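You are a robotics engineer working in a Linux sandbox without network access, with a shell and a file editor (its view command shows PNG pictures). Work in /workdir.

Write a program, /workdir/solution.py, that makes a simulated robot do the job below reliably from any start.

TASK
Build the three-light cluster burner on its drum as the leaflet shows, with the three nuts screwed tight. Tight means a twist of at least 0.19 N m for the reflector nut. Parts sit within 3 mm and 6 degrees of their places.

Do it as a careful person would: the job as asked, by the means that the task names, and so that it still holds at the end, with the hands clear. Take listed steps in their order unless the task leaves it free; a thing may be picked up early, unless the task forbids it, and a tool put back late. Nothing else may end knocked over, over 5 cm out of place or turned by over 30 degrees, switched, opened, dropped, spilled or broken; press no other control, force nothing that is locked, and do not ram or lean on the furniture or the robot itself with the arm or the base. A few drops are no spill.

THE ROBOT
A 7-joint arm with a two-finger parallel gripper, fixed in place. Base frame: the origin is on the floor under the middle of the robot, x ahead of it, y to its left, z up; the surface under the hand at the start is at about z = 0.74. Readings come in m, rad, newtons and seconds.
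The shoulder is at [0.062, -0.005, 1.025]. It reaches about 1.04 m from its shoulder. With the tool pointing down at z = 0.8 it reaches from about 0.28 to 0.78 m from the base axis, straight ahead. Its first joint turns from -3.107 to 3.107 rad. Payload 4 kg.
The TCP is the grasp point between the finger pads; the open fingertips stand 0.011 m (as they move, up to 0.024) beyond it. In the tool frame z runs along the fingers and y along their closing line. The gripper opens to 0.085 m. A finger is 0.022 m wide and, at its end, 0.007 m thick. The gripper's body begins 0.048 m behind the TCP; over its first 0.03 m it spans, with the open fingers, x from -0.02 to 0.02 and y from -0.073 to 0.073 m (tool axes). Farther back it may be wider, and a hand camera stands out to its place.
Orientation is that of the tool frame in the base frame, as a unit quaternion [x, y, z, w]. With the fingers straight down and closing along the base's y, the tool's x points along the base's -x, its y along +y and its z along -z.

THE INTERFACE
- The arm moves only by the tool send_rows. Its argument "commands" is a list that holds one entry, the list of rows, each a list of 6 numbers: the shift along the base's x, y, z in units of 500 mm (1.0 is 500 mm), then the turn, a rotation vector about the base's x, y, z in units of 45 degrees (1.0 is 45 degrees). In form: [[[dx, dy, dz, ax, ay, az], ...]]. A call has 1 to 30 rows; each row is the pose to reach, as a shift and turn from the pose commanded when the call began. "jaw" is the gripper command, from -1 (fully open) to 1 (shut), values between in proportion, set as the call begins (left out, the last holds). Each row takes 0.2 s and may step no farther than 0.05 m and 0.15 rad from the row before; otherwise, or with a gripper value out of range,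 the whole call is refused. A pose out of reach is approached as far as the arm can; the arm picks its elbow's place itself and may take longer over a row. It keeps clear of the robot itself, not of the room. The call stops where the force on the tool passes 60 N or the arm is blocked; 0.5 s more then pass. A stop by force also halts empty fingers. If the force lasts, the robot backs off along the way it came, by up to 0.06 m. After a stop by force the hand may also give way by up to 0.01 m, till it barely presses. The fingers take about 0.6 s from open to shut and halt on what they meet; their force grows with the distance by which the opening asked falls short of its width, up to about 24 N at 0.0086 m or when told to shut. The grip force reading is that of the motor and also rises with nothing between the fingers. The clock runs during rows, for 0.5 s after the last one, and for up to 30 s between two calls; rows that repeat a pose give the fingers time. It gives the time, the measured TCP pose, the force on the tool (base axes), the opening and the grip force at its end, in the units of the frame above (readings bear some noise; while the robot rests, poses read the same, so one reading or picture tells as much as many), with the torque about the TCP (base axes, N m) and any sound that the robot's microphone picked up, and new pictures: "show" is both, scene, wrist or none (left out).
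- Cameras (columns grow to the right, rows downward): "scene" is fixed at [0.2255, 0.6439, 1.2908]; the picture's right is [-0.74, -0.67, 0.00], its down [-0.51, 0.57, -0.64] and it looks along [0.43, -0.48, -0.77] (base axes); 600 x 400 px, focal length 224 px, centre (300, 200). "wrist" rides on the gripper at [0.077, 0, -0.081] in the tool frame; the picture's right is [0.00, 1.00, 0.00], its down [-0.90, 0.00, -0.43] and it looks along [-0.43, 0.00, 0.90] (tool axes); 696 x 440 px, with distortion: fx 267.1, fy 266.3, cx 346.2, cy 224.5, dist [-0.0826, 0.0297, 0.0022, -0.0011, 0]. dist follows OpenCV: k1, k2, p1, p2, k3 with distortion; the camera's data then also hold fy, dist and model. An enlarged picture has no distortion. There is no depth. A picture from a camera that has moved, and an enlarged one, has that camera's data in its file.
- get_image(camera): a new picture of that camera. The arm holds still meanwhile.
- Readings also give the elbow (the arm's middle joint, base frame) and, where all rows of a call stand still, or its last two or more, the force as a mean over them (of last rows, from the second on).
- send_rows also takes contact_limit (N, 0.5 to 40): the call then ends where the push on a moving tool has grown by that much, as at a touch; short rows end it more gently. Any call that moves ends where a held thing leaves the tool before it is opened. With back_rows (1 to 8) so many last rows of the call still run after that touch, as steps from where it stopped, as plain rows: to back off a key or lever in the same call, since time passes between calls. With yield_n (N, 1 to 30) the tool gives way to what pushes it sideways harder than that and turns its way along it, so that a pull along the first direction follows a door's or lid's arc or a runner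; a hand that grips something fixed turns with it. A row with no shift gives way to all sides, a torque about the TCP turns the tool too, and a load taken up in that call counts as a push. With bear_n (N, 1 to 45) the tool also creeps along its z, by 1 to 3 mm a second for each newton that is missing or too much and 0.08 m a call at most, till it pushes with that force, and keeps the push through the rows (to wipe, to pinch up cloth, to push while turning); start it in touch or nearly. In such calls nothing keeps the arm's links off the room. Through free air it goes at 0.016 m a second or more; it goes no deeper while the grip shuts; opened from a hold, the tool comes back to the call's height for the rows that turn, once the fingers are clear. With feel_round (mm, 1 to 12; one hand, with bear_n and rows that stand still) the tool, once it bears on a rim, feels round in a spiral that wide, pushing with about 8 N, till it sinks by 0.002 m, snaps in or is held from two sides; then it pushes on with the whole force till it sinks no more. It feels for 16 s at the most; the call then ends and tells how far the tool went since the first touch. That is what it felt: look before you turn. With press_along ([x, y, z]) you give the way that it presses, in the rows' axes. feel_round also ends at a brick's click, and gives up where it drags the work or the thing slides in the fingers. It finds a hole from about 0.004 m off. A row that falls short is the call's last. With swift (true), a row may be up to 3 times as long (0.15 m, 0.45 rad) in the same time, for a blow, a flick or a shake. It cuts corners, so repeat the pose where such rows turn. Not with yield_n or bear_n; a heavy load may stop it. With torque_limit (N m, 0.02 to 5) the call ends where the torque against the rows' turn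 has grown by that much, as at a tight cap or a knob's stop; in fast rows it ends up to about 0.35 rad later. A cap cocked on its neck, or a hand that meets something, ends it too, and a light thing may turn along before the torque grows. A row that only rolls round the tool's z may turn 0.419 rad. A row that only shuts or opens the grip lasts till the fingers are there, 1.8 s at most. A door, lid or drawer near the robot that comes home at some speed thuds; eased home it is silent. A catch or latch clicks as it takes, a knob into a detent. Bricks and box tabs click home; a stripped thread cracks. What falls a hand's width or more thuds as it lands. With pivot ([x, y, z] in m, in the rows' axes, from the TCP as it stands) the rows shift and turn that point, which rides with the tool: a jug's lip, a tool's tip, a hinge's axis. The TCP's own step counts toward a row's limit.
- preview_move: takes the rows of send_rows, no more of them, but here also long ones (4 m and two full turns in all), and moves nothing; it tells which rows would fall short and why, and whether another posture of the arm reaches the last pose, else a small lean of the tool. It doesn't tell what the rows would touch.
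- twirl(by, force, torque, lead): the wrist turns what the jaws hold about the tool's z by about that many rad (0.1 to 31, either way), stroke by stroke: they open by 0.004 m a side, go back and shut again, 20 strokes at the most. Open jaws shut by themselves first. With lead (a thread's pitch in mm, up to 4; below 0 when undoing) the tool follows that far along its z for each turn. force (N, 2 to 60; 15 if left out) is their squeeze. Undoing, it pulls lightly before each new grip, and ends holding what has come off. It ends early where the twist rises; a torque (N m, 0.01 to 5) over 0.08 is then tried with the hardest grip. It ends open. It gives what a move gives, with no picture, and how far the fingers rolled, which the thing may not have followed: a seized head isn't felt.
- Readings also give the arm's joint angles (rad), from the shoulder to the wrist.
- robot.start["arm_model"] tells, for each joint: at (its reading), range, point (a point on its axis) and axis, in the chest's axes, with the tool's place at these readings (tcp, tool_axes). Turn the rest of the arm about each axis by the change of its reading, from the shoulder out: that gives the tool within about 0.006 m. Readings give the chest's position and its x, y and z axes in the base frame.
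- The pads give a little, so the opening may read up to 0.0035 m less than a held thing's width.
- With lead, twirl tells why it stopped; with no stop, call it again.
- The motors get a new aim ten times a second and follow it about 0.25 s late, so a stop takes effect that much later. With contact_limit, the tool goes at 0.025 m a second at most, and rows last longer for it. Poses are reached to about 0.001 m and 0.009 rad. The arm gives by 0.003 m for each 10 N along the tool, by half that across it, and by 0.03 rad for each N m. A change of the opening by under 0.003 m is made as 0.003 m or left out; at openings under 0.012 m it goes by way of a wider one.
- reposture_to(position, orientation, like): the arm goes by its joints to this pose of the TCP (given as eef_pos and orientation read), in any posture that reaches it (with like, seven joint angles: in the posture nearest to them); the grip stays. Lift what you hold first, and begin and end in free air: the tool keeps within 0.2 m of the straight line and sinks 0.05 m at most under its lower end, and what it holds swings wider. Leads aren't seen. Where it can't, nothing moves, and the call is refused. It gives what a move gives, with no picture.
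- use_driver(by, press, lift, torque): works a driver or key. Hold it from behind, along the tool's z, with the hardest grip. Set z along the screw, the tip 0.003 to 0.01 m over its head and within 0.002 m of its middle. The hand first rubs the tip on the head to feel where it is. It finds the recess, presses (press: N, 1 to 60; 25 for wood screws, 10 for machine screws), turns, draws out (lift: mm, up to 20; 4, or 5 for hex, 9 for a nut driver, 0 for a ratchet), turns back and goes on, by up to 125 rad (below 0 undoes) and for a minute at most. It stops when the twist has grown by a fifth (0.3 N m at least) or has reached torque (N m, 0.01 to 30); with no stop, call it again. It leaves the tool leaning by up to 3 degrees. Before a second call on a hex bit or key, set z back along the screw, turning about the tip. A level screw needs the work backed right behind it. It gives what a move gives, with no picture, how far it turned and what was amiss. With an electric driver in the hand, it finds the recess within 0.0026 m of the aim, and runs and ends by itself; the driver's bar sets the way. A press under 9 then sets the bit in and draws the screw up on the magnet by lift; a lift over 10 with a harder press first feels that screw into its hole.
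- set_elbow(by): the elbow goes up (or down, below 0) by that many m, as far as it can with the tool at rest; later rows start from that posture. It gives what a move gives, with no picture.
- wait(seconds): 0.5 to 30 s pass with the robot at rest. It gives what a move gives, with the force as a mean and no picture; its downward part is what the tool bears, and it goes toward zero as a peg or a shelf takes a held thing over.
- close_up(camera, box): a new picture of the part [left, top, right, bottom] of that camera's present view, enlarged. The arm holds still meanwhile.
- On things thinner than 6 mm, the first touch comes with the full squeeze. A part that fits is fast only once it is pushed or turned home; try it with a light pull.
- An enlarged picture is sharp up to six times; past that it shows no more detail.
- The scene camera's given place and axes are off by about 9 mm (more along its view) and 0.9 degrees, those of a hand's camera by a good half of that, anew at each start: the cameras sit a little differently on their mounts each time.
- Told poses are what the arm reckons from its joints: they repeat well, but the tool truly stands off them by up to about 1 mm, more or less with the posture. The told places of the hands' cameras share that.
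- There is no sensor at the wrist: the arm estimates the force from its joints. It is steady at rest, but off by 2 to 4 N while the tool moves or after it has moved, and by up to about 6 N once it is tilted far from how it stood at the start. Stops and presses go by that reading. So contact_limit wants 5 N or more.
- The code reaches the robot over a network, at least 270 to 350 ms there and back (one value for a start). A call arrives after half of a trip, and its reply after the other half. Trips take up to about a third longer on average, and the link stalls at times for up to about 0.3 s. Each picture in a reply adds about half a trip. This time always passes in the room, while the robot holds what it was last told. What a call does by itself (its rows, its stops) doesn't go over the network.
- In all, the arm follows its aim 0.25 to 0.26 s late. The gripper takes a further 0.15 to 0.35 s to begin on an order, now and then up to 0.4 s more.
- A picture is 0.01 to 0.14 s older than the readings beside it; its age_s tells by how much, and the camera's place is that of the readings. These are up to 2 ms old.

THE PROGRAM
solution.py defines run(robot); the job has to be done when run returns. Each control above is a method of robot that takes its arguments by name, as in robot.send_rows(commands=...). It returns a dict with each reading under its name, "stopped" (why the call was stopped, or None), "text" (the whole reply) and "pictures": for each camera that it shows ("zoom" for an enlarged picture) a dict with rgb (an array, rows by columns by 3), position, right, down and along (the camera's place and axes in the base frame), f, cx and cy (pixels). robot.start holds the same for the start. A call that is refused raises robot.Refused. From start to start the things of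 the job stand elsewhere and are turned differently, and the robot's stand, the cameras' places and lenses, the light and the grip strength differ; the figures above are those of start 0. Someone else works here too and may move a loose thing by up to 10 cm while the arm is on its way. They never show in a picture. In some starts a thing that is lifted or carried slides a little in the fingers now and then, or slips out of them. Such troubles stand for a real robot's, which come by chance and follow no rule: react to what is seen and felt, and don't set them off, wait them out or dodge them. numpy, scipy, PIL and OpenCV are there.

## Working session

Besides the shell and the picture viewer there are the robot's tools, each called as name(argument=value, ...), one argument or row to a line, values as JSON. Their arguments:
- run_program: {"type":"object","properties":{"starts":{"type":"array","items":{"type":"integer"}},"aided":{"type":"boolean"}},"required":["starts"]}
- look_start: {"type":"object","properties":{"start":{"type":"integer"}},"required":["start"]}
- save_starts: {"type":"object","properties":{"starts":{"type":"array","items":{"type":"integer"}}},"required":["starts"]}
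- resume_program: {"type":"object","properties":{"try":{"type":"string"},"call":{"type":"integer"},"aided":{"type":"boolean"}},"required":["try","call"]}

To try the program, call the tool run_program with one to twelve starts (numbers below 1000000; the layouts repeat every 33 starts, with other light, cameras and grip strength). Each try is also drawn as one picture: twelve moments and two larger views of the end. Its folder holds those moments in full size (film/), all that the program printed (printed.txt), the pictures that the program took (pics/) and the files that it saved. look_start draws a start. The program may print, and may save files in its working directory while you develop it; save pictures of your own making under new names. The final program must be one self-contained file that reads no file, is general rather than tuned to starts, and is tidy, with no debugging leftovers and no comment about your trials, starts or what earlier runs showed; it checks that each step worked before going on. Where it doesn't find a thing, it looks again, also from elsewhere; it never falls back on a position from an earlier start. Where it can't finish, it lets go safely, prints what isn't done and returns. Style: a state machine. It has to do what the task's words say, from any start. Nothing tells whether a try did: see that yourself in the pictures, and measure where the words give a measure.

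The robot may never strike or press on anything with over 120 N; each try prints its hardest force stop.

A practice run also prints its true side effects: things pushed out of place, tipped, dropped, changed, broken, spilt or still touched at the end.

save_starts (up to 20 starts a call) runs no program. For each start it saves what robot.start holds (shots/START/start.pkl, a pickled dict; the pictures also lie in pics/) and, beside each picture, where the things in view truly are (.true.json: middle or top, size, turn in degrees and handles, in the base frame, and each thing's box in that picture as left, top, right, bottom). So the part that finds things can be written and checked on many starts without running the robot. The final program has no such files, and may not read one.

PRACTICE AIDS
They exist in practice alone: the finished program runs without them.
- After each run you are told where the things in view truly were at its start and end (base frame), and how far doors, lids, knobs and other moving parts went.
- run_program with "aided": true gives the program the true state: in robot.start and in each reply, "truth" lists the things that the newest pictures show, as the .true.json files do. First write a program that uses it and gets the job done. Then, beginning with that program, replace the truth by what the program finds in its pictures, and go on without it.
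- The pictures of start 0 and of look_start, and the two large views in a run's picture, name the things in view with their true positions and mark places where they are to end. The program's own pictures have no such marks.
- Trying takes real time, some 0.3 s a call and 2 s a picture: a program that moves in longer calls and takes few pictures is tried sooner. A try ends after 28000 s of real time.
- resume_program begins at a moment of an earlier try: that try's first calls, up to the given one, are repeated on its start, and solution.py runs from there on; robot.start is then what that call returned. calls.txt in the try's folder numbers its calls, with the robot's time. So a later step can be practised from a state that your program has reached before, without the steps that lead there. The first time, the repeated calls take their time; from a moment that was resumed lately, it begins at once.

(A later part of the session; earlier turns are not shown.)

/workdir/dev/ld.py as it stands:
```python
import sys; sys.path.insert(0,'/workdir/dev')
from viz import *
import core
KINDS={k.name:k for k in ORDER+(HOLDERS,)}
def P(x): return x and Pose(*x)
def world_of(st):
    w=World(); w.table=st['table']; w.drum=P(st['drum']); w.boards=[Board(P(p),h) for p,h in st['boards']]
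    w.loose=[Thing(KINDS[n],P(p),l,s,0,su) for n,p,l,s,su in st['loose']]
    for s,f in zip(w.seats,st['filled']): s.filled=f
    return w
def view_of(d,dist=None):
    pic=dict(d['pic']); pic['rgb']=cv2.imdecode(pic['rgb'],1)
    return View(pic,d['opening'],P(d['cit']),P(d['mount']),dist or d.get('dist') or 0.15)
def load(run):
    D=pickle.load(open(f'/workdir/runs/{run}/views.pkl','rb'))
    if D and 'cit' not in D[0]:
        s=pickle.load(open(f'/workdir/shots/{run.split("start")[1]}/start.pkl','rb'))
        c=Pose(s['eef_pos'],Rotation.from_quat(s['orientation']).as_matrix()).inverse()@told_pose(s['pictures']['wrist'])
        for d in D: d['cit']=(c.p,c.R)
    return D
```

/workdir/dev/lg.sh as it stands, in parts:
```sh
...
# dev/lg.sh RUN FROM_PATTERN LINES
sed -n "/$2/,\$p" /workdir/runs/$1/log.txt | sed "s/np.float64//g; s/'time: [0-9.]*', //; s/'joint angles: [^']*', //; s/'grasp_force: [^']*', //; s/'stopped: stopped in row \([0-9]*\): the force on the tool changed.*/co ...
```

```bash
cd /workdir; awk '/RETRY a mantle was put/ && !f {f=NR} {a[NR]=$0} END{for(i=f-14;i<f+70;i++) print a[i]}' runs/022_start19/log.txt | sed "s/np.float64//g; s/'time: [0-9.]*', //; s/'joint angles: [^']*', //; s/'grasp_force: [^']*', //; s/\"joints allow[^\"]*\", //; s/: the force on the tool changed.*//; s/ mount .*//; s/'opening: [0-9.]*', //" | grep -v "contact_limit" | cut -c1-220; cd dev; python k3.py mantle 022_start19 022_start8 021_start27
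```

```text
   lower {} short 2.2 xy [0.2, 0.4] F [-0.8, -1.8, 5.7]
step_back n 306 t1231  
check n 307 t1233  
   locate_burner ([0.4, -0.4, 0.0], 0.0, 0.68)
   height_on_seat (-0.4, 0.62)
choose n 308 t1233 [0.7, 0.7, -0.0, 1.4, 0.0, 1.1, -0.4] 
approach n 308 t1233  
   observe 2s gone 1 [('mantle', [622, -107, 753], 'tilt95', 0.53, '')] [0.3, -0.9, -0.0]
pick n 310 t1240 [0.1, 0.8, 0.5, 1.4, -0.3, 1.0, -1.2] mantle at [621.6, -107.1, 753.3] lean 98 tilt 3 open 42 cost 8.3
   lower {'step': 0.004} short -0.5 xy [-0.2, 0.7] F [-1.6, 1.3, 0.9]
carry n 315 t1252  
park n 315 t1252  
   locate_held ([0.2, -0.2, -0.5], [-0.9, -3.1, 0.0], (0.6), 'open', 26.8)
   lower {} short 0.9 xy [-0.0, -0.1] F [-1.8, 1.7, 2.3]
   RETRY a mantle was put down for now
choose n 323 t1269 [0.1, 0.5, -0.0, 2.1, 0.1, 0.4, -0.1] 
approach n 323 t1269  
   observe 1s gone 1 [('mantle', [497, 70, 763], 'tilt97', 0.69, '')] [1.8, 0.1, -0.6]
pick n 325 t1270 [0.1, 0.2, -0.1, 2.2, 0.0, 0.5, -0.1] mantle at [496.8, 70.1, 763.4] lean 61 tilt -36 open 42 cost 0.4
   lower {'step': 0.004} short 0.0 xy [0.0, -0.1] F [-1.7, 0.4, 3.0]
carry n 332 t1286  
   locate_held ([3.9, 0.2, 6.7], [-0.6, 15.4, -0.1], (0.68), 'open', 26.8)
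   locate_burner ([-0.1, 0.2, 0.0], 0.0, 0.66)
   locate_held ([0.4, 0.7, 0.6], [-2.1, 1.4, 0.0], (0.71), 'open', 26.8)
   locate_burner ([-0.3, -0.1, 0.0], -0.1, 0.63)
insert n 336 t1294 [-0.1, 0.5, -0.7, 2.3, -0.0, -0.4, 0.5] 
   lower {} short 13.6 xy [1.7, 0.7] F [-2.9, 3.1, 2.0]
   call 342 send_rows {'bear_n': 8, 'feel_round': 3, 'press_along': [0, 0, -1]} | ['force: [0.8, 0.0, 8.5]', 'mean force: [-1.12, 1.48, 9.08]', 'the tool went since the first touch: [0.0011, 0.0004, -0.0025]']
   lower {} short 10.9 xy [-0.1, 0.3] F [-1.3, 0.6, 2.2]
   RETRY it did not go on
carry n 344 t1325  
   locate_held ([-0.2, 0.0, -1.5], [-0.1, 2.4, 0.0], (0.73), 'open', 26.8)
   locate_burner ([0.3, 0.2, 0.0], 0.5, 0.63)
insert n 346 t1327 [0.1, 0.5, -0.5, 2.3, -0.3, -0.4, 0.4] 
   lower {} short 12.3 xy [1.6, 0.8] F [-2.9, -0.4, 2.6]
   call 352 send_rows {'bear_n': 8, 'feel_round': 3, 'press_along': [0, 0, -1]} | ['force: [-1.6, -0.4, 6.6]', 'mean force: [-0.67, 1.27, 8.95]', 'the tool went since the first touch: [0.0004, 0.0013, -0.0004]']
   lower {} short 11.5 xy [1.3, 0.3] F [-1.9, 0.4, 3.6]
   RETRY it did not go on
carry n 354 t1357  
   locate_held ([-0.1, -0.0, -0.1], [0.1, -0.0, -0.0], (0.73), 'open', 26.8)
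   locate_burner ([-0.1, -0.1, 0.0], -0.1, 0.63)
insert n 356 t1359 [0.2, 0.4, -0.4, 2.3, -0.3, -0.3, 0.4] 
   lower {} short 12.1 xy [1.4, 0.9] F [-2.7, 0.2, 2.7]
   call 362 send_rows {'bear_n': 8, 'feel_round': 3, 'press_along': [0, 0, -1]} | ['force: [0.0, 2.5, 8.4]', 'mean force: [-1.12, 1.22, 8.8]', 'the tool went since the first touch: [0.0014, 0.001, -0.0007]']
   lower {} short 10.9 xy [1.8, 0.4] F [-4.2, 2.5, 1.3]
   RETRY it did not go on
carry n 364 t1390  
   locate_held ([-0.1, -0.1, 0.0], [0.2, 0.1, -0.0], (0.75), 'open', 26.8)
   locate_burner ([-0.2, 0.2, 0.0], -0.3, 0.62)
insert n 366 t1392 [0.2, 0.4, -0.4, 2.3, -0.3, -0.3, 0.4] 
   lower {} short 12.8 xy [1.1, 0.4] F [-2.8, 2.0, 1.7]
   call 372 send_rows {'bear_n': 8, 'feel_round': 3, 'press_along': [0, 0, -1]} | ['force: [-0.9, -1.4, 7.7]', 'mean force: [-1.28, 0.46, 9.29]', 'the tool went since the first touch: [0.0006, 0.0012, -0.0003]']
   lower {} short 11.1 xy [2.2, 0.8] F [-1.7, -0.2, 2.7]
   RETRY it did not go on
carry n 374 t1423  
   locate_held ([0.9, 0.0, 0.7], [-0.2, 2.7, -0.0], (0.78), 'open', 26.8)
   locate_burner ([0.1, -0.3, 0.0], 0.1, 0.57)
insert n 376 t1424 [0.2, 0.4, -0.4, 2.3, -0.2, -0.3, 0.3] 
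   lower {} short 12.9 xy [0.8, 0.5] F [-1.7, 1.0, 2.5]
   call 382 send_rows {'bear_n': 8, 'feel_round': 3, 'press_along': [0, 0, -1]} | ['force: [-1.1, 2.2, 9.1]', 'mean force: [-1.2, 0.97, 8.68]', 'the tool went since the first touch: [-0.0005, -0.001, 0.0]']
   lower {} short 11.9 xy [0.0, -0.8] F [-3.3, 1.0, 3.3]
   RETRY it did not go on
carry n 384 t1455  
   locate_held ([-0.2, 0.1, -1.1], [-0.2, 0.7, -0.0], (0.77), 'open', 26.8)
   locate_burner ([0.1, -0.1, 0.0], 0.1, 0.65)
insert n 386 t1457 [0.3, 0.4, -0.3, 2.3, -0.2, -0.2, 0.3] 
   lower {} short 12.7 xy [0.5, 1.0] F [-1.9, -0.7, 2.6]
   call 392 send_rows {'bear_n': 8, 'feel_round': 3, 'press_along': [0, 0, -1]} | ['force: [-1.9, 1.4, 2.7]', 'mean force: [-0.94, 1.53, 7.79]', 'the tool went since the first touch: [-0.0002, -0.0043, -0.0056]', 'stoppe
   lower {} short 6.6 xy [0.2, 0.2] F [-1.2, 1.1, 2.5]
   lower {'step': 0.001, 'limit': 16} short 4.8 xy [1.9, 2.6] F [-0.9, 3.2, 8.2]
step_back n 395 t1485  
check n 396 t1487  
022_start19
   281 mantle lean 3 exp err [-0.4  0.6  0.1] held err [-0.9  0.6  0.7] tilt exp 0 got 1 true 0 sc 0.66
   300 mantle lean 3 exp err [-0.1  0.   0.3] held err [-0.5  0.1  1.1] tilt exp 0 got 2 true 0 sc 0.62
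   316 mantle lean 98 exp err [ 0.1 -0.4 -0.4] held err [ 0.2 -0.5  0.2] tilt exp 95 got 98 true 96 sc 0.60
   334 mantle lean 61 exp err [-0.3  0.5 -0.6] held err [0.3 0.6 1.7] tilt exp 0 got 14 true 1 sc 0.68
   336 mantle lean 46 exp err [ 0.8 -0.2  2.1] held err [ 0.9 -0.   2.3] tilt exp 0 got 2 true 14 sc 0.71
   346 mantle lean 44 exp err [ 1.  -0.1  3.4] held err [ 0.2 -0.   1.4] tilt exp 0 got 2 true 8 sc 0.73
   356 mantle lean 42 exp err [0.6 0.7 2. ] held err [0.5 0.7 1.9] tilt exp 0 got 0 true 10 sc 0.73
   366 mantle lean 42 exp err [0.3 0.1 1.5] held err [0.2 0.1 1.6] tilt exp 0 got 0 true 10 sc 0.75
   376 mantle lean 42 exp err [0.9 0.3 2.1] held err [1.  0.3 2.1] tilt exp 0 got 3 true 9 sc 0.78
   386 mantle lean 39 exp err [0.7 0.3 2.6] held err [0.4 0.3 1.2] tilt exp 0 got 0 true 9 sc 0.77
022_start8
   286 mantle lean 3 exp err [-1.4  0.6 -0.6] held err [-1.7  0.6 -0.2] tilt exp 0 got 1 true 0 sc 0.68
   305 mantle lean 3 exp err [ 0.4 -0.3 -0.6] held err [-1.8 -0.2 -0.1] tilt exp 0 got 1 true 0 sc 0.65
   322 mantle lean 61 exp err [-1.4 -0.2 -1.2] held err [-0.7 -0.3  0.9] tilt exp 0 got 14 true 1 sc 0.70
021_start27
   310 mantle lean 3 exp err [-0.9  0.2  0.2] held err [-1.   0.2 -0.3] tilt exp 0 got 1 true 0 sc 0.65
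   329 mantle lean 3 exp err [-0.7  0.   0.2] held err [-1.4  0.1  0.9] tilt exp 0 got 1 true 0 sc 0.60
   348 mantle lean 61 exp err [-0.2 -0.3 -0.2] held err [-0.  -0.3 -0.2] tilt exp 0 got 2 true 1 sc 0.65
```

View /workdir/m.png

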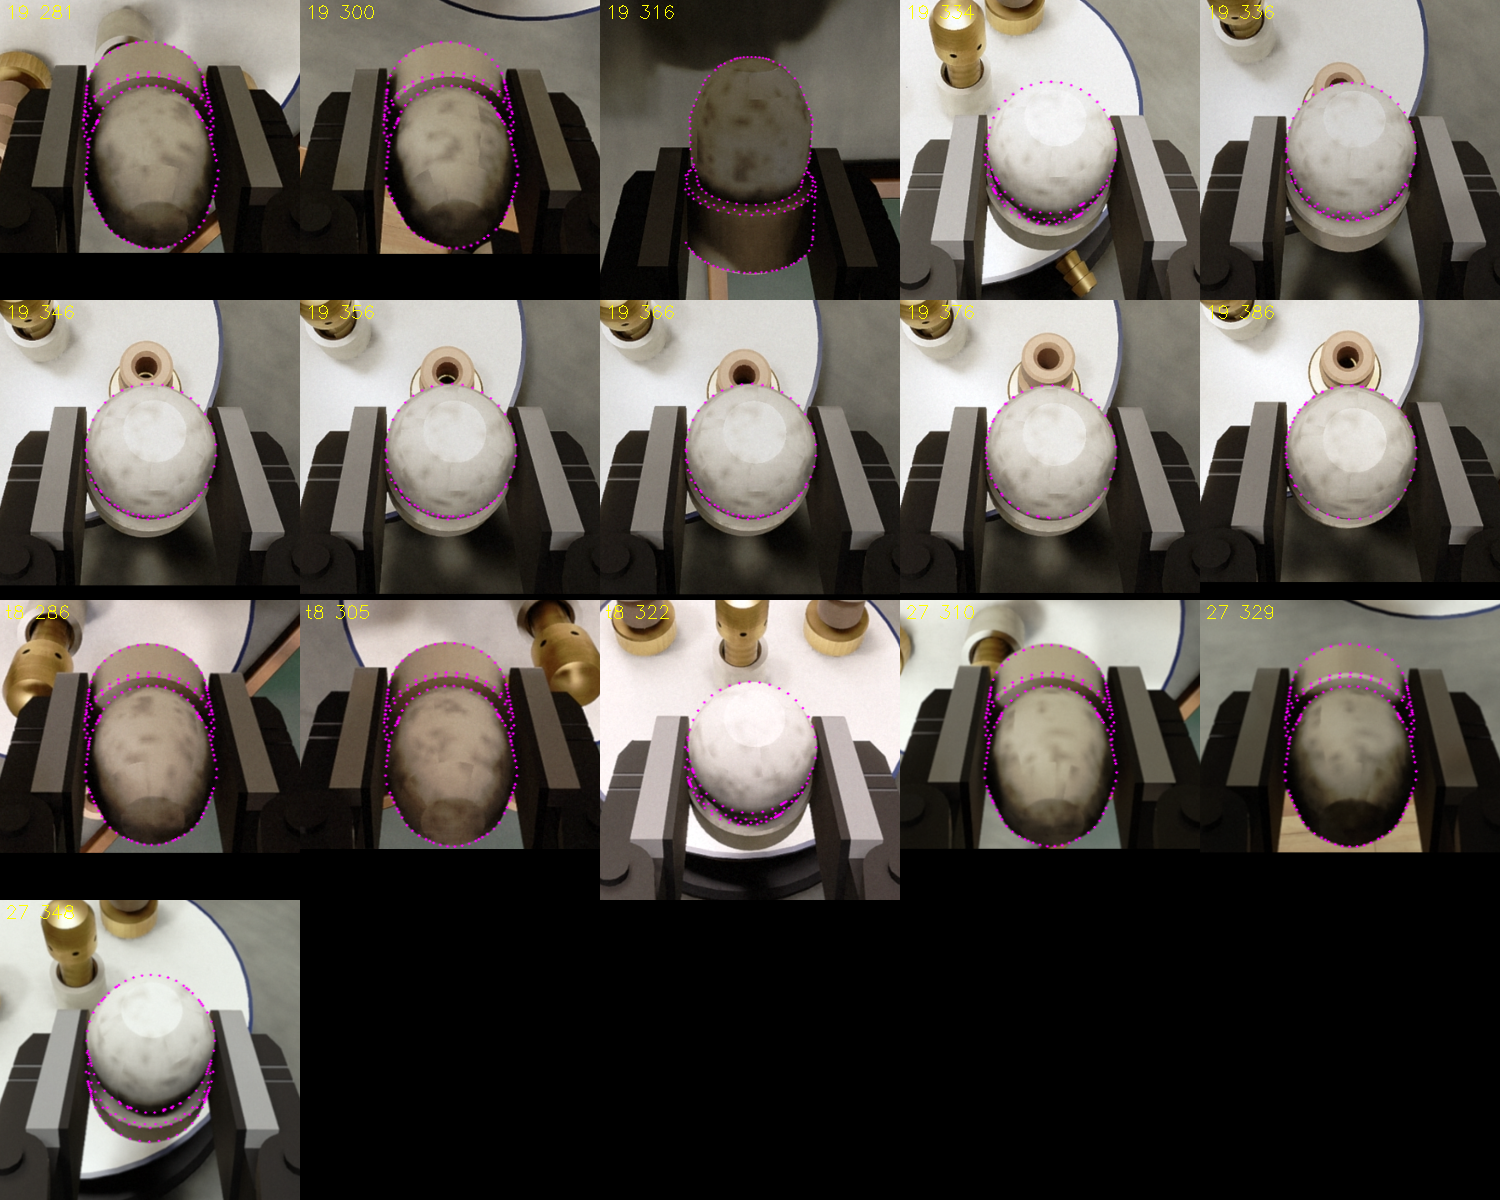

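```bash
cd /workdir; pkill -f "mem.log"; wc -l src/*; cat src/a_head.py src/b_shapes.py src/c_vision.py
```

```text
   91 src/a_head.py
  101 src/b_shapes.py
  224 src/c_vision.py
  142 src/d_world.py
  183 src/e_arm.py
  234 src/f_plan.py
   95 src/g_see.py
  212 src/h_find.py
  480 src/i_job.py
 1762 total
"""Builds the three-light cluster burner on its drum.

Order, as on the leaflet: three spacer sleeves, the reflector, three nuts (screwed
tight), the pilot tube, three clay nozzles, three mantles.

All parts are turned shapes, so one edge fit finds them on the table, in the fingers
and on the drum. The hand camera's mounting is calibrated on the drum first.
Lengths are in metres, except the outlines of the parts, which are in millimetres.
"""
import functools
import itertools
from dataclasses import dataclass, field, replace

import cv2
import numpy as np
from scipy.spatial import ConvexHull
from scipy.spatial.transform import Rotation

MM = 1e-3
UP = np.array([0.0, 0.0, 1.0])
THIRDS = np.arange(3) * 2 * np.pi / 3


# ---------------------------------------------------------------- geometry

def turn(vector):
    return Rotation.from_rotvec(vector).as_matrix()


def turn_of(matrix):
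    return Rotation.from_matrix(matrix).as_rotvec()


def unit(v):
    return v / (np.linalg.norm(v, axis=-1, keepdims=True) + 1e-12)


def heading(angle):
    return np.stack([np.cos(angle), np.sin(angle), np.zeros_like(angle)], -1)


def angle_between(a, b):
    return float(np.arccos(np.clip(unit(a) @ unit(b), -1, 1)))


def swing(a, b):
    """The shortest turn that takes direction a to direction b."""
    axis = np.cross(a, b)
    if np.linalg.norm(axis) < 1e-9:
        axis = np.cross(a, [0.6, 0.8, 0.0])
    return turn(unit(axis) * angle_between(a, b))


def gap_xy(a, b):
    return float(np.hypot(a[0] - b[0], a[1] - b[1]))


class Pose:
    """A rigid placement: position p and rotation matrix R."""

    def __init__(self, p=(0, 0, 0), R=np.eye(3)):
        self.p = np.array(p, float)
        self.R = np.array(R, float)

    def __matmul__(self, other):
        return Pose(self.p + self.R @ other.p, self.R @ other.R)

    def inverse(self):
        return Pose(-self.R.T @ self.p, self.R.T)

    def apply(self, points):
        return np.asarray(points) @ self.R.T + self.p

    def local(self, points):
        return (np.asarray(points) - self.p) @ self.R

    def shifted(self, by):
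        return Pose(self.p + by, self.R)

    def turned(self, rotation, about):
        return Pose(about + rotation @ (self.p - about), rotation @ self.R)

    def toward(self, other, share):
        return Pose(self.p + share * (other.p - self.p),
                    turn(share * turn_of(other.R @ self.R.T)) @ self.R)

    @property
    def axis(self):
        return self.R[:, 2]


# ---------------------------------------------------------------- shapes

class Turned:
    """A solid of revolution. Its outline runs up the outside and down the bore."""

    GRID = 0.1

    def __init__(self, outline, at=(0, 0, 0), hollow=False):
        o = np.array(outline, float)
        self.at = np.array(at, float)
        self.hollow = hollow
        self.outline = o * MM
        self.solid = np.zeros((int(o[:, 1].max() / self.GRID) + 3, int(o[:, 0].max() / self.GRID) + 3), np.uint8)
        cv2.fillPoly(self.solid, [np.round(o / self.GRID + [0, 1]).astype(np.int32)], 1)
        along = unit(np.roll(o, -1, 0) - o)
        outward = np.c_[along[:, 1], -along[:, 0]] * (-1 if hollow else 1)
        rings, walls = [], []
        for i, (r, h) in enumerate(o):
            if r > 0:
                a = np.linspace(0, 2 * np.pi, int(26 + r), endpoint=False)
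                faces = [n[0] * heading(a) + n[1] * UP for n in (outward[i], outward[i - 1])]
                rings.append(np.c_[r * heading(a) * MM + h * MM * UP + self.at, heading(a + np.pi / 2), *faces])
            step = o[(i + 1) % len(o)] - o[i]
            if not hollow and step[1] > 1.4:
                count = int(np.linalg.norm(step) / 1.4)
                for share in (np.arange(count) + 0.5) / count:
                    walls.append([*(o[i] + share * step) * MM, *outward[i]])
        points, tangents, self.face_above, self.face_below = np.hsplit(np.vstack(rings), 4)
        self.rings = np.c_[points, tangents, unit(self.face_above + self.face_below)]
        self.sharp = (self.face_above * self.face_below).sum(1) < 0.87
        self.walls = np.array(walls).reshape(-1, 4)

    def contains(self, points):
        q = (points - self.at) / (self.GRID * MM)
        r = np.minimum(np.hypot(q[..., 0], q[..., 1]) + 0.5, self.solid.shape[1] - 1).astype(int)
        h = np.clip(q[..., 2] + 1.5, 0, self.solid.shape[0] - 1).astype(int)
        return self.solid[h, r] > 0

    def slices(self):
        """Rows of (point on the axis, radius) that cover the body."""
        radii = [np.flatnonzero(row)[-1] if row.any() else None for row in self.solid]
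        bands = []
        for h, r in ((h, r) for h, r in enumerate(radii) if r is not None):
            if not bands or h - bands[-1][0] > 70 or abs(r - bands[-1][2]) > 20:
                bands.append([h, h, r])
            bands[-1][1:] = h, max(r, bands[-1][2])
        return np.array([[*self.at + (h - 1) * self.GRID * MM * UP, r * self.GRID * MM] for _, h, r in bands])

    def edges(self, eye):
        """Rows of (point, tangent, outward normal): the sharp rings, and the contour seen from eye."""
        sight = eye - self.rings[:, :3]
        rows = [self.rings[self.sharp | ((sight * self.face_above).sum(1) * (sight * self.face_below).sum(1) < 0)]]
        e = eye - self.at
        r, h, nr, nh = self.walls.T
        cosine = (r - nh * (e[2] - h) / nr) / max(np.hypot(e[0], e[1]), 1e-6)
        r, h, nr, nh, cosine = (v[np.abs(cosine) < 0.97, None] for v in (r, h, nr, nh, cosine))
        for side in (-1, 1):
            out = heading(np.arctan2(e[1], e[0]) + side * np.arccos(cosine[:, 0]))
            rows.append(np.c_[r * out + h * UP + self.at, nr * UP - nh * out, nr * out + nh * UP])
        return np.vstack(rows)


class Shape:
    """Turned bodies joined into one rigid thing; hollow bodies are holes through it."""

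    def __init__(self, *bodies):
        self.bodies = bodies
        self.height = max(b.outline[:, 1].max() for b in bodies)
        self.radius = bodies[0].outline[:, 0].max()
        self.slices = np.vstack([b.slices() for b in bodies if not b.hollow])

    def contains(self, points):
        inside = np.zeros(points.shape[:-1], bool)
        for body in self.bodies:
            inside = inside & ~body.contains(points) if body.hollow else inside | body.contains(points)
        return inside

    def edges(self, eye):
        return np.vstack([b.edges(eye) for b in self.bodies])


POSTS = 0.046 * heading(THIRDS)
THIRD_OF_A_TURN = [turn(angle * UP) for angle in np.radians(np.arange(-60, 60, 3))]
POST = [(3.1, 34), (6.2, 34), (6.2, 66.7), (5.3, 68.5), (5.3, 80.1), (4.4, 81), (3.1, 81)]
DRUM = Shape(Turned([(0, 0), (73.9, 0), (73.9, 9.8), (71, 12.6), (59, 12.6), (59, 34), (7.5, 34), (6.3, 32.8),
                     (6.3, 22), (0, 22)]), *[Turned(POST, at) for at in POSTS])
SLEEVE = Shape(Turned([(6.7, 1), (7.65, 0), (9.6, 0), (10, 0.5), (10, 19.5), (9.6, 20), (7.65, 20), (6.7, 19)]))
REFLECTOR = Shape(Turned([(7.1, 0), (70, 0), (70, 3), (68.5, 4), (10.5, 4), (10.5, 24), (7.9, 24), (7.1, 23)]),
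                  *[Turned([(0, 0), (6.7, 0), (6.7, 4), (0, 4)], at, hollow=True) for at in POSTS])
NUT = Shape(Turned([(6.6, 0.7), (7.15, 0), (12.2, 0), (13, 0.8), (13, 11.2), (12.2, 12), (7.15, 12), (6.6, 11.3)]))
PILOT = Shape(Turned([(0, 0), (5, 0), (5.9, 1), (5.9, 74), (9, 74), (9, 88.4), (8.3, 90.4), (6.8, 92.1),
                      (3.5, 93.7), (0, 94)]))
HOLDER = Shape(Turned([(7.7, 0), (14, 0), (14, 24), (7.7, 24)]))
PILOT_IN_HOLDER = Shape(*HOLDER.bodies, *PILOT.bodies)
NOZZLE = Shape(Turned([(5.5, 1), (6.5, 0), (8.5, 0), (9, 0.5), (9, 14), (6.95, 17), (6.95, 19.8), (8, 22), (8, 31),
                       (7, 32), (4.5, 32), (2.8, 30.3), (2.8, 13), (5.5, 13)]))
MANTLE = Shape(Turned([(8.4, 1), (9.4, 0), (13.5, 0), (14, 0.5), (14, 12.9), (13.4, 13.4), (11.1, 13.4),
                       (11.4, 15.5), (12.5, 19.7), (12.6, 27.4), (11.1, 31.5), (9.6, 34.8), (7, 37.6), (4, 39.2),
                       (0, 40), (0, 11), (8.4, 11)]))


# ---------------------------------------------------------------- pictures and the edge fit

RAY_STEPS = 0.4 * MM * 1.105 ** np.arange(60)
FINGER_STEPS = np.arange(0.07, 0.15, 0.002)
DIRECTIONS = heading(np.arange(12) * np.pi / 12)[:, :2]


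def told_pose(picture):
    """Where the robot says that the camera was."""
    axes = np.array([picture["right"], picture["down"], picture["along"]]).T
    return Pose(picture["position"], Rotation.from_matrix(axes).as_matrix())


def fingertip(opening):
    """How far the fingertips stand beyond the TCP."""
    return np.sqrt(0.057 ** 2 - (opening / 2 - 0.005) ** 2) - 0.0324


def clarity(xx, xy, yy, nx, ny):
    """0 to 1: how clearly an edge runs across the normal (nx, ny), given the products of the colour slopes."""
    across = np.maximum(xx * nx * nx + 2 * xy * nx * ny + yy * ny * ny, 0)
    clear = np.maximum(np.sqrt(across) - 1.5 * np.sqrt(np.maximum(xx + yy - across, 0)) - 0.5, 0)
    return clear / (clear + 6)


class Fingers:
    """The gripper as a thing that hides others, in the tool's frame."""

    def __init__(self, opening):
        self.half, self.tip = opening / 2, fingertip(opening)

    def contains(self, points):
        x, out, back = np.abs(points[..., 0]), np.abs(points[..., 1]) - self.half, self.tip - points[..., 2]
        return (out > 0.0008) & (out < 0.009 + 0.5 * back) & (back > -0.001) & (x < 0.0125)


class View:
    """An undistorted picture of the hand camera, with its colour gradients."""

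    def __init__(self, picture, opening, in_tool, mount, distance):
        self.rgb = picture["rgb"]
        self.scale = picture["f"] / distance
        self.f, self.centre = picture["f"], np.array([picture["cx"], picture["cy"]])
        self.size = np.array(self.rgb.shape[1::-1])
        self.told = told_pose(picture)
        self.camera = self.told @ mount
        self.tool = self.told @ in_tool.inverse()
        self.fingers = Fingers(opening)

    def logarithms(self):
        return cv2.GaussianBlur(np.log(self.rgb.astype(np.float32) + 25), (0, 0), 0.9)

    def tones(self):
        """Brightness, which counts little, and two colour differences."""
        return self.logarithms() @ np.float32([[0.1, 0.1, 0.1], [1, -1, 0], [0.5, 0.5, -1]]).T

    def tensor(self):
        """The products xx, xy and yy of the colour slopes."""
        smooth = self.logarithms() * 15
        gx, gy = cv2.Sobel(smooth, -1, 1, 0), cv2.Sobel(smooth, -1, 0, 1)
        return np.dstack([(gx * gx).sum(-1), (gx * gy).sum(-1), (gy * gy).sum(-1)])

    def remounted(self, mount):
        self.camera = self.told @ mount
        return self

    def pixel(self, in_camera):
        return self.centre + self.f * in_camera[..., :2] / np.maximum(in_camera[..., 2:], 1e-3)

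    def project(self, points):
        return self.pixel(self.camera.local(points))

    def shows(self, pixels, margin=2):
        return np.all((pixels > margin) & (pixels < self.size - 1 - margin), -1)

    def on_level(self, pixels, z):
        """Where the rays through these pixels meet the level z."""
        rays = np.concatenate([(pixels - self.centre) / self.f, np.ones_like(pixels[..., :1])], -1) @ self.camera.R.T
        return self.camera.p + rays * ((z - self.camera.p[2]) / np.minimum(rays[..., 2:], -1e-3))

    def sample(self, image, pixels):
        return cv2.remap(image, pixels.astype(np.float32), None, cv2.INTER_LINEAR)

    def edge_strength(self, pixels, normals):
        return clarity(*np.moveaxis(self.sample(self.tensor, pixels), -1, 0), normals[..., 0], normals[..., 1])

    def responses(self):
        """The edge strength near every pixel, for each of the DIRECTIONS."""
        near = np.ones((2 * int(0.4 * MM * self.scale) + 1,) * 2)
        maps = (clarity(*cv2.split(self.tensor), float(x), float(y)) for x, y in DIRECTIONS)
        return np.stack([np.pad(cv2.dilate(m, near)[1:-1, 1:-1], 1) for m in maps])

    def behind_fingers(self, points):
        eye = self.tool.local(self.camera.p)
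        sight = self.tool.local(points) - eye
        shares = np.minimum(FINGER_STEPS / np.linalg.norm(sight, axis=1, keepdims=True), 1)
        return self.fingers.contains(eye + shares[..., None] * sight[:, None]).any(1)

    def visible_edges(self, shape, pose, others=(), fingers=True):
        """Points and tangents, in the shape's frame, of its edges that this view shows."""
        eye = pose.local(self.camera.p)
        rows = shape.edges(eye)
        rows = rows[self.shows(self.project(pose.apply(rows[:, :3])))]
        start = rows[:, :3] + 0.25 * MM * rows[:, 6:]
        rays = start[:, None] + unit(eye - start)[:, None] * RAY_STEPS[:, None]
        hidden = shape.contains(rays).any(1)
        rows, rays = rows[~hidden], pose.apply(rays[~hidden])
        hidden = self.behind_fingers(rays[:, 0]) & fingers
        for other, place in others:
            hidden |= other.contains(place.local(rays)).any(1)
        return rows[~hidden, :3], rows[~hidden, 3:6]

    def outline(self, in_camera, points, tangents):
        """Pixels and unit normals of edge points of a shape that stands at in_camera."""
        pixels = self.pixel(in_camera.apply(points))
        along = unit(self.pixel(in_camera.apply(points + 1e-4 * tangents)) - pixels)
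        return pixels, np.c_[-along[:, 1], along[:, 0]]

    def support(self, pose, points, tangents):
        """0 to 1: how well the picture bears out these edges of a shape at this pose."""
        if len(points) < 20:
            return 0.0
        pixels, normals = self.outline(self.camera.inverse() @ pose, points, tangents)
        slack = max(0.7, 0.15 * MM * self.f / np.linalg.norm(pose.p - self.camera.p))
        across = pixels[:, None] + np.linspace(-slack, slack, 5)[:, None] * normals[:, None]
        return float(self.edge_strength(across, normals[:, None]).max(1).mean())


def solve_edges(sightings, place, spread, reach):
    """Finds the parameters x for which modelled edges lie on the pictures' edges.

    sightings: (view, points, tangents); place(x): the shape's pose in each view's camera;
    spread: how far each parameter may be expected from zero; reach: search width in metres.
    """
    spread = np.asarray(spread, float)
    x = np.zeros(len(spread))
    for width in (reach, reach / 3):
        poses = place(x)
        nudged = [place(x + 1e-5 * e) for e in np.eye(len(x))]
        blocks = []
        for k, (view, points, tangents) in enumerate(sightings):
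            if len(points) < 8:
                continue
            pixels, normals = view.outline(poses[k], points, tangents)
            span = max(width * view.f / np.linalg.norm(poses[k].p), 3.0)
            offsets = np.arange(-np.ceil(span), np.ceil(span) + 0.25, 0.5)
            s = view.edge_strength(pixels[:, None] + offsets[:, None] * normals[:, None], normals[:, None])
            left, middle, right = s[:, :-2], s[:, 1:-1], s[:, 2:]
            peaks = np.where((middle > left) & (middle >= right), middle, 0)
            where = offsets[1:-1] + 0.25 * np.clip((left - right) / np.minimum(left + right - 2 * middle, -1e-6), -1, 1)
            slope = np.stack([((view.pixel(n[k].apply(points)) - pixels) * normals).sum(1) for n in nudged], 1) / 1e-5
            blocks.append((peaks ** 2, where, slope * spread, span))
        step = np.zeros(len(x))
        for share in np.geomspace(0.5, 0.12, 9):
            lhs, rhs = np.eye(len(x)), -x / spread
            for peaks, where, slope, span in blocks:
                sigma = max(share * span, 0.8)
                near = peaks * np.exp(-0.5 * ((where - (slope @ step)[:, None]) / sigma) ** 2)
                total = near.sum(1)
                weight = total / (total + 0.08) / (sigma ** 2 * 4)
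                lhs = lhs + slope.T @ (slope * weight[:, None])
                rhs = rhs + slope.T @ (weight * (near * where).sum(1) / (total + 1e-9))
            step = np.linalg.solve(lhs, rhs)
        x = x + step * spread
    return x


def support(view, shape, pose, others=()):
    return view.support(pose, *view.visible_edges(shape, pose, others))


def slide(view, shape, pose, shifts, others=()):
    """Scores the shape at each of these shifts from its pose."""
    points, tangents = view.visible_edges(shape, pose, others)
    if len(points) < 20:
        return np.zeros(len(shifts))
    keep = slice(None, None, max(1, len(points) // 110))
    pixels, normals = view.outline(view.camera.inverse() @ pose, points[keep], tangents[keep])
    middle = pose.apply(points.mean(0))
    strides = [1, view.size[0]]
    cells = np.rint(pixels).astype(int) @ strides + np.abs(normals @ DIRECTIONS.T).argmax(1) * view.size.prod()
    offsets = np.rint(view.project(middle + shifts) - view.project(middle)).astype(int) @ strides
    return view.responses.take(cells[:, None] + offsets, mode="clip").mean(0)


def slide_near(view, shape, pose, shifts, enough):
    """As slide, but in true perspective, for a thing close to the camera. Fewer edges than enough score less."""
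    points, tangents = view.visible_edges(shape, pose)
    if len(points) < 20:
        return np.zeros(len(shifts))
    keep = slice(None, None, max(1, len(points) // 110))
    normals = view.outline(view.camera.inverse() @ pose, points[keep], tangents[keep])[1]
    u, v = np.rint(view.project(pose.apply(points[keep]) + shifts[:, None])).astype(int).clip(0, view.size - 1).T
    directions = np.abs(normals @ DIRECTIONS.T).argmax(1)
    return view.responses[directions[:, None], v, u].mean(0) * min(1.0, len(points) / (enough + 1))


def peaks_of(scores):
    """The indices of the local maxima among scores on a square grid, the highest first."""
    square = np.float32(scores).reshape(round(len(scores) ** 0.5), -1)
    peaks = np.flatnonzero(square == cv2.dilate(square, np.ones((7, 7))))
    return peaks[np.argsort(-scores[peaks])]


def grid(half, step, axes=np.eye(3)[:2]):
    ticks = np.arange(-round(half / step), round(half / step) + 1) * step
    return np.stack(np.meshgrid(ticks, ticks), -1).reshape(-1, 2) @ np.asarray(axes)


def fit(views, shape, pose, spread, reach=1.5 * MM, frame=np.eye(3), others=()):
    """Refines a pose. spread: expected error along and about the axes of frame."""
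    middle = pose.apply(UP * shape.height / 2)

    def moved(x):
        return pose.turned(turn(frame @ x[3:]), middle).shifted(frame @ x[:3])

    sightings = [(v, *v.visible_edges(shape, pose, others)) for v in views]
    inward = [v.camera.inverse() for v in views]
    return moved(solve_edges(sightings, lambda x: [i @ moved(x) for i in inward], np.maximum(spread, 1e-7), reach))
```

```bash
cd /workdir; cat src/d_world.py src/e_arm.py
```

```text
# ---------------------------------------------------------------- what stands on the table

BOARD_HEIGHT = 0.010
BOARD_RIM = 0.008


@dataclass(eq=False)
class Kind:
    """A sort of part. Heights are along its own axis, or over the drum's foot for seat and entry."""
    name: str
    shape: Shape
    width: float            # across the band that is gripped
    band: tuple             # the stretch of its axis that the fingers may touch
    seat: float = 0.0       # where its foot ends
    entry: float = 0.0      # where its foot first meets what it goes on
    on_posts: bool = True
    either_way: bool = False
    lying: float = 90.0                     # the tilt of its axis when it lies on its side, in degrees
    leaning: tuple = (-110, -70, 70, 110)   # and when it has tipped over a board's edge


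SLEEVES = Kind("spacer sleeve", SLEEVE, 0.020, (0.0, 0.020), 0.034, 0.081, either_way=True, leaning=(35, 65))
REFLECTORS = Kind("reflector", REFLECTOR, 0.021, (0.004, 0.024), 0.054, 0.081, on_posts=False, lying=None, leaning=(6,))
NUTS = Kind("nut", NUT, 0.026, (0.0, 0.012), 0.058, 0.081, either_way=True, leaning=(25, 42))
PILOTS = Kind("pilot tube", PILOT, 0.018, (0.067, 0.087), 0.022, 0.078, on_posts=False, lying=87.6)
NOZZLES = Kind("nozzle", NOZZLE, 0.018, (0.0, 0.030), 0.072, 0.081, lying=92)
MANTLES = Kind("mantle", MANTLE, 0.028, (0.0, 0.013), 0.095, 0.104, lying=96)
HOLDERS = Kind("holder", HOLDER, 0.028, (0.0, 0.023), lying=None, leaning=())
ORDER = (SLEEVES, REFLECTORS, NUTS, PILOTS, NOZZLES, MANTLES)


@dataclass(eq=False)
class Thing:
    kind: Kind
    pose: Pose
    level: float = 0.0      # the height of what it rests on
    score: float = 0.0
    evidence: float = 0.0
    sure: bool = False

    @property
    def shape(self):
        return PILOT_IN_HOLDER if self.kind is PILOTS and self.upright else self.kind.shape

    @property
    def middle(self):
        return self.pose.apply(UP * self.kind.shape.height / 2)

    @property
    def upright(self):
        return self.pose.axis[2] > 0.99


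@dataclass(eq=False)
class Seat:
    kind: Kind
    offset: np.ndarray
    filled: bool = False
    tight: bool = False
    grip: Pose = None       # where the tool stood, in the seat's frame, when it let the part go
    tries: int = 0


@dataclass
class Board:
    pose: Pose
    half: np.ndarray

    def outside(self, points):
        """How far the points lie outside its outline; below zero within."""
        return (np.abs(self.pose.local(points)[..., :2]) - self.half).max(-1)

    def corners(self):
        return self.pose.apply([[x * self.half[0], y * self.half[1], 0] for x in (-1, 1) for y in (-1, 1)])


def columns(shape, pose):
    """Rows of (x, y, top, radius): upright cylinders that cover the shape."""
    points, radii = pose.apply(shape.slices[:, :3]), shape.slices[:, 3]
    return np.c_[points[:, :2], points[:, 2] + radii * np.hypot(*pose.axis[:2]), radii]


@dataclass
class World:
    table: float = 0.74
    drum: Pose = None
    boards: list = field(default_factory=list)
    loose: list = field(default_factory=list)
    seats: list = field(default_factory=lambda: [
        Seat(kind, place + kind.seat * UP) for kind in ORDER for place in (POSTS if kind.on_posts else [0 * UP])])

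    def seated(self, seat):
        return self.drum @ Pose(seat.offset)

    def burner(self, drum=None):
        """The drum and what is on it, as (shape, pose)."""
        drum = drum or self.drum
        return [(DRUM, drum)] + [(s.kind.shape, drum @ Pose(s.offset)) for s in self.seats if s.filled]

    def off_boards(self, points):
        return np.min([board.outside(points) for board in self.boards] + [np.ones(np.shape(points)[:-1])], 0)

    def wanted(self, kind):
        return sum(seat.kind is kind and not seat.filled for seat in self.seats)

    def missing(self):
        return [kind for kind in ORDER if sum(t.kind is kind and t.sure for t in self.loose) < self.wanted(kind)]


class Obstacles:
    """Everything that the hand must keep off, as seen from above.

    The room beyond the things of the job is unknown, so it counts as a slope that rises away from them.
    """

    def __init__(self, world, without=()):
        items = world.burner() + [(t.shape, t.pose) for t in world.loose if t not in without]
        self.columns = np.vstack([columns(*item) for item in items])
        self.world = world
        known = [world.drum.apply(POSTS)[:, :2], [[0, -0.15], [0, 0.15]]] + [b.corners()[:, :2] for b in world.boards]
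        self.edges = ConvexHull(np.vstack(known + [t.pose.p[:2] for t in world.loose if t.sure])).equations

    def gaps(self, points):
        """How far each point is beside and above each thing, as two arrays."""
        c = self.columns
        beside = [np.hypot(points[:, :1] - c[:, 0], points[:, 1:2] - c[:, 1]) - c[:, 3]]
        beside += [board.outside(points)[:, None] for board in self.world.boards]
        tops = np.r_[c[:, 2], [self.world.table + BOARD_HEIGHT] * len(self.world.boards)]
        return np.hstack(beside), points[:, 2:] - tops

    def clearance(self, points):
        height = points[:, 2] - self.world.table
        beyond = (points[:, :2] @ self.edges[:, :2].T + self.edges[:, 2]).max(1)
        return float(min(np.maximum(*self.gaps(points)).min(), height.min(), (0.05 + 0.6 * height - beyond).min()))

    def lift(self, points, beside_by, above_by):
        """How far the points must rise to pass above whatever they are not well beside."""
        beside, above = self.gaps(points)
        lowest = min(above[beside < beside_by].min(initial=1.0), points[:, 2].min() - self.world.table)
        return max(float(above_by - lowest), 0.0)


# ---------------------------------------------------------------- the arm

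FULL_OPENING = 0.085
NEAREST = 0.255         # the least distance from shoulder to wrist


def tool_axes(yaw, tilt):
    """Fingers closing level, the camera's side toward yaw, the fingers leaning that way by tilt."""
    return turn(yaw * UP) @ turn([0, -tilt, 0]) @ np.diag([1.0, -1.0, -1.0])


def wrap(angle):
    return (angle + np.pi) % (2 * np.pi) - np.pi


class Arm:
    """Motion, grip and pictures, with a model of what the arm can reach."""

    def __init__(self, robot):
        self.robot = robot
        self.reading = robot.start
        self.aim = self.pose
        self.lens = robot.start["pictures"]["wrist"]
        self.camera = self.pose.inverse() @ told_pose(self.lens)    # in the tool's frame, as told
        self.mount = Pose()                                         # how it truly sits there
        model = robot.start["arm_model"]
        chest = Pose(robot.start["chest position"], np.array(robot.start["chest axes"]).T)
        joints = chest.apply(model["point"])
        self.shoulder = np.array([joints[0][0], joints[0][1], joints[1][2]])
        self.upper = np.linalg.norm(joints[3] - joints[1])
        self.fore = np.linalg.norm(joints[5] - joints[3])
        self.hand = np.linalg.norm(chest.apply(model["tcp"]) - joints[5])

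    @property
    def pose(self):
        return Pose(self.reading["eef_pos"], Rotation.from_quat(self.reading["orientation"]).as_matrix())

    @property
    def opening(self):
        return self.reading["opening"]

    def bearing(self, point):
        return float(np.arctan2(point[1] - self.shoulder[1], point[0] - self.shoulder[0]))

    def wrist(self, pose):
        return pose.p - self.hand * pose.axis

    @property
    def tangled(self):
        """Whether the wrist has flipped over or wound up, or the elbow has swung far aside."""
        joints = np.abs(self.reading["joint angles"])
        reach = unit(self.wrist(self.pose) - self.shoulder)
        bend = np.cross(reach, self.reading["elbow"] - self.shoulder)
        return joints[4] > 1.9 or joints[6] > 2.8 or angle_between(bend, np.cross(reach, UP)) > 0.8

    def posture(self, pose):
        """The seven joint angles, elbow up, that reach this pose; None if it is out of easy reach."""
        w = self.wrist(pose) - self.shoulder
        d = np.linalg.norm(w)
        if not NEAREST < d < self.upper + self.fore - 0.002:
            return None
        q1 = np.arctan2(w[1], w[0])
        q4 = np.pi - np.arccos((self.upper ** 2 + self.fore ** 2 - d * d) / (2 * self.upper * self.fore))
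        q2 = np.arccos(w[2] / d) - np.arccos((self.upper ** 2 + d * d - self.fore ** 2) / (2 * self.upper * d))
        forearm = turn(q1 * UP) @ turn([0, q2 + q4, 0])
        a, q6, b = Rotation.from_matrix(forearm.T @ pose.R @ np.diag([-1.0, -1.0, 1.0])).as_euler("ZYZ")
        if abs(a) > 2.2:
            a, q6, b = wrap(a + np.pi), -q6, wrap(b + np.pi)
        if abs(q6) > 1.97 or abs(b) > 2.75:
            return None
        return np.array([q1, q2, 0.0, q4, -a, q6, -b])

    def stretch(self, pose):
        """How much farther the wrist could go from the shoulder."""
        return self.upper + self.fore - np.linalg.norm(self.wrist(pose) - self.shoulder)

    def within_reach(self, pose):
        """The pose, drawn in or pushed out as far as the arm's length demands."""
        w = self.wrist(pose) - self.shoulder
        limits = np.sqrt(np.maximum(np.array([NEAREST, self.upper + self.fore - 0.002]) ** 2 - w[2] ** 2, 0))
        out = np.hypot(w[0], w[1])
        return pose.shifted(unit(w * [1, 1, 0]) * (np.clip(out, *limits) - out))

    def note(self, reply):
        self.reading = reply
        self.aim = self.pose
        return reply

    def send(self, poses, **options):
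        """Runs the poses as rows. Tells whether all of them were carried out."""
        for first in range(0, len(poses), 30):
            batch = poses[first:first + 30]
            rows = [[float(x) for x in (*(q.p - self.aim.p) / 0.5, *turn_of(q.R @ self.aim.R.T) / (np.pi / 4))]
                    for q in batch]
            try:
                reply = self.note(self.robot.send_rows(commands=[rows], **options))
            except self.robot.Refused:
                return False
            if reply["stopped"] or "out of reach" in reply["text"]:
                return False
            self.aim = batch[-1].toward(self.pose, 0.5)
        return True

    def between(self, start, goal, share):
        """A pose on the straight way, turning so that the wrist never winds past its end."""
        yaws = [np.arctan2(q.R[0, 1], -q.R[1, 1]) for q in (start, goal)]
        yaws = [self.bearing(q.p) + wrap(yaw - self.bearing(q.p)) for q, yaw in zip((start, goal), yaws)]
        a, b = (Pose(q.p, turn(-yaw * UP) @ q.R) for q, yaw in zip((start, goal), yaws))
        level = a.toward(b, share)
        return self.within_reach(Pose(level.p, turn((yaws[0] + share * (yaws[1] - yaws[0])) * UP) @ level.R))

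    def path(self, start, goal, step=0.045):
        """Rows from start to goal, with a soft start and end."""
        samples = [self.between(start, goal, s) for s in np.linspace(0, 1, 9)]
        count = 8 * max(max(np.linalg.norm(b.p - a.p) / step, np.linalg.norm(turn_of(b.R @ a.R.T)) / 0.13)
                        for a, b in itertools.pairwise(samples))
        speeds = np.r_[0.5, np.ones(int(np.ceil(max(count - 1, 0)))), 0.5]
        return [self.between(start, goal, s) for s in np.cumsum(speeds) / speeds.sum()]

    def jaw(self, opening):
        return float(np.clip(1 - 2 * opening / FULL_OPENING, -1, 1))

    def move(self, *goals, step=0.045, opening=None, **options):
        poses, start = [], self.aim
        for goal in goals:
            poses += self.path(start, goal, step)
            start = goal
        if opening is not None:
            options["jaw"] = self.jaw(opening)
        return self.send(poses + poses[-1:], **options)

    def settle(self, pose):
        """Comes to rest at a pose close by, as exactly as the arm can."""
        for _ in range(3):
            self.aim = self.pose
            if not self.move(pose, step=0.02) or np.linalg.norm(self.pose.p - pose.p) < 0.0003:
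                break
        return np.linalg.norm(self.pose.p - pose.p) < 0.002

    def grip(self, opening):
        self.send([self.aim], jaw=self.jaw(opening))

    def twirl(self, **options):
        """Turns what is between the fingers. Tells whether the twist rose to the torque, and the turn per stroke."""
        reply = self.note(self.robot.twirl(**options))
        return "twist" in (reply["stopped"] or ""), reply.get("fingers rolled", 0.0) / max(reply.get("strokes", 0), 1)

    def reposture(self, pose):
        """Goes to the pose by the joints, with the elbow up."""
        posture = self.posture(pose)
        try:
            self.note(self.robot.reposture_to(
                position=[float(x) for x in pose.p], like=None if posture is None else [float(x) for x in posture],
                orientation=[float(x) for x in Rotation.from_matrix(pose.R).as_quat()]))
        except self.robot.Refused:
            return False
        return np.linalg.norm(self.pose.p - pose.p) < 0.005

    def vantage(self, point, height, tilt=0.25, side=0.0):
        """A pose this high over the point, from which it is seen clear of the fingers; near the tilt and side asked."""
        options = [(t, s) for t in np.arange(-0.5, 1.1, 0.05) for s in side + np.arange(-3, 4) * 0.2]
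        for t, s in sorted(options, key=lambda o: abs(o[0] - tilt) + abs(o[1] - side)):
            camera = Pose(R=tool_axes(self.bearing(point) + s, t)) @ self.camera
            ray = camera.R @ [0, -0.22, 1]
            pose = Pose(point - camera.p + ray * (height + camera.p[2]) / ray[2], camera.R @ self.camera.R.T)
            if self.posture(pose) is not None and self.stretch(pose) > 0.015:
                return pose
        return None

    def look(self, point, half):
        """An enlarged picture that spans half to either side of the point, up and down."""
        lens = self.lens
        size = np.array(lens["rgb"].shape[1::-1], float)
        q = (self.pose @ self.camera @ self.mount).local(point)
        extent = size * np.clip(lens["f"] * half / max(q[2], 0.02) / size[1], 1 / 12, 0.48)
        middle = np.array([lens["cx"], lens["cy"]]) + lens["f"] * q[:2] / max(q[2], 0.02)
        middle = np.clip(middle, extent, size - extent)
        reply = self.robot.close_up(camera="wrist", box=[float(x) for x in (*middle - extent, *middle + extent)])
        picture = reply["pictures"]["zoom"]
        self.camera = self.camera.toward(self.pose.inverse() @ told_pose(picture), 0.1)     # averages out the noise
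        return View(picture, self.opening, self.camera, self.mount, max(q[2], 0.02))
```

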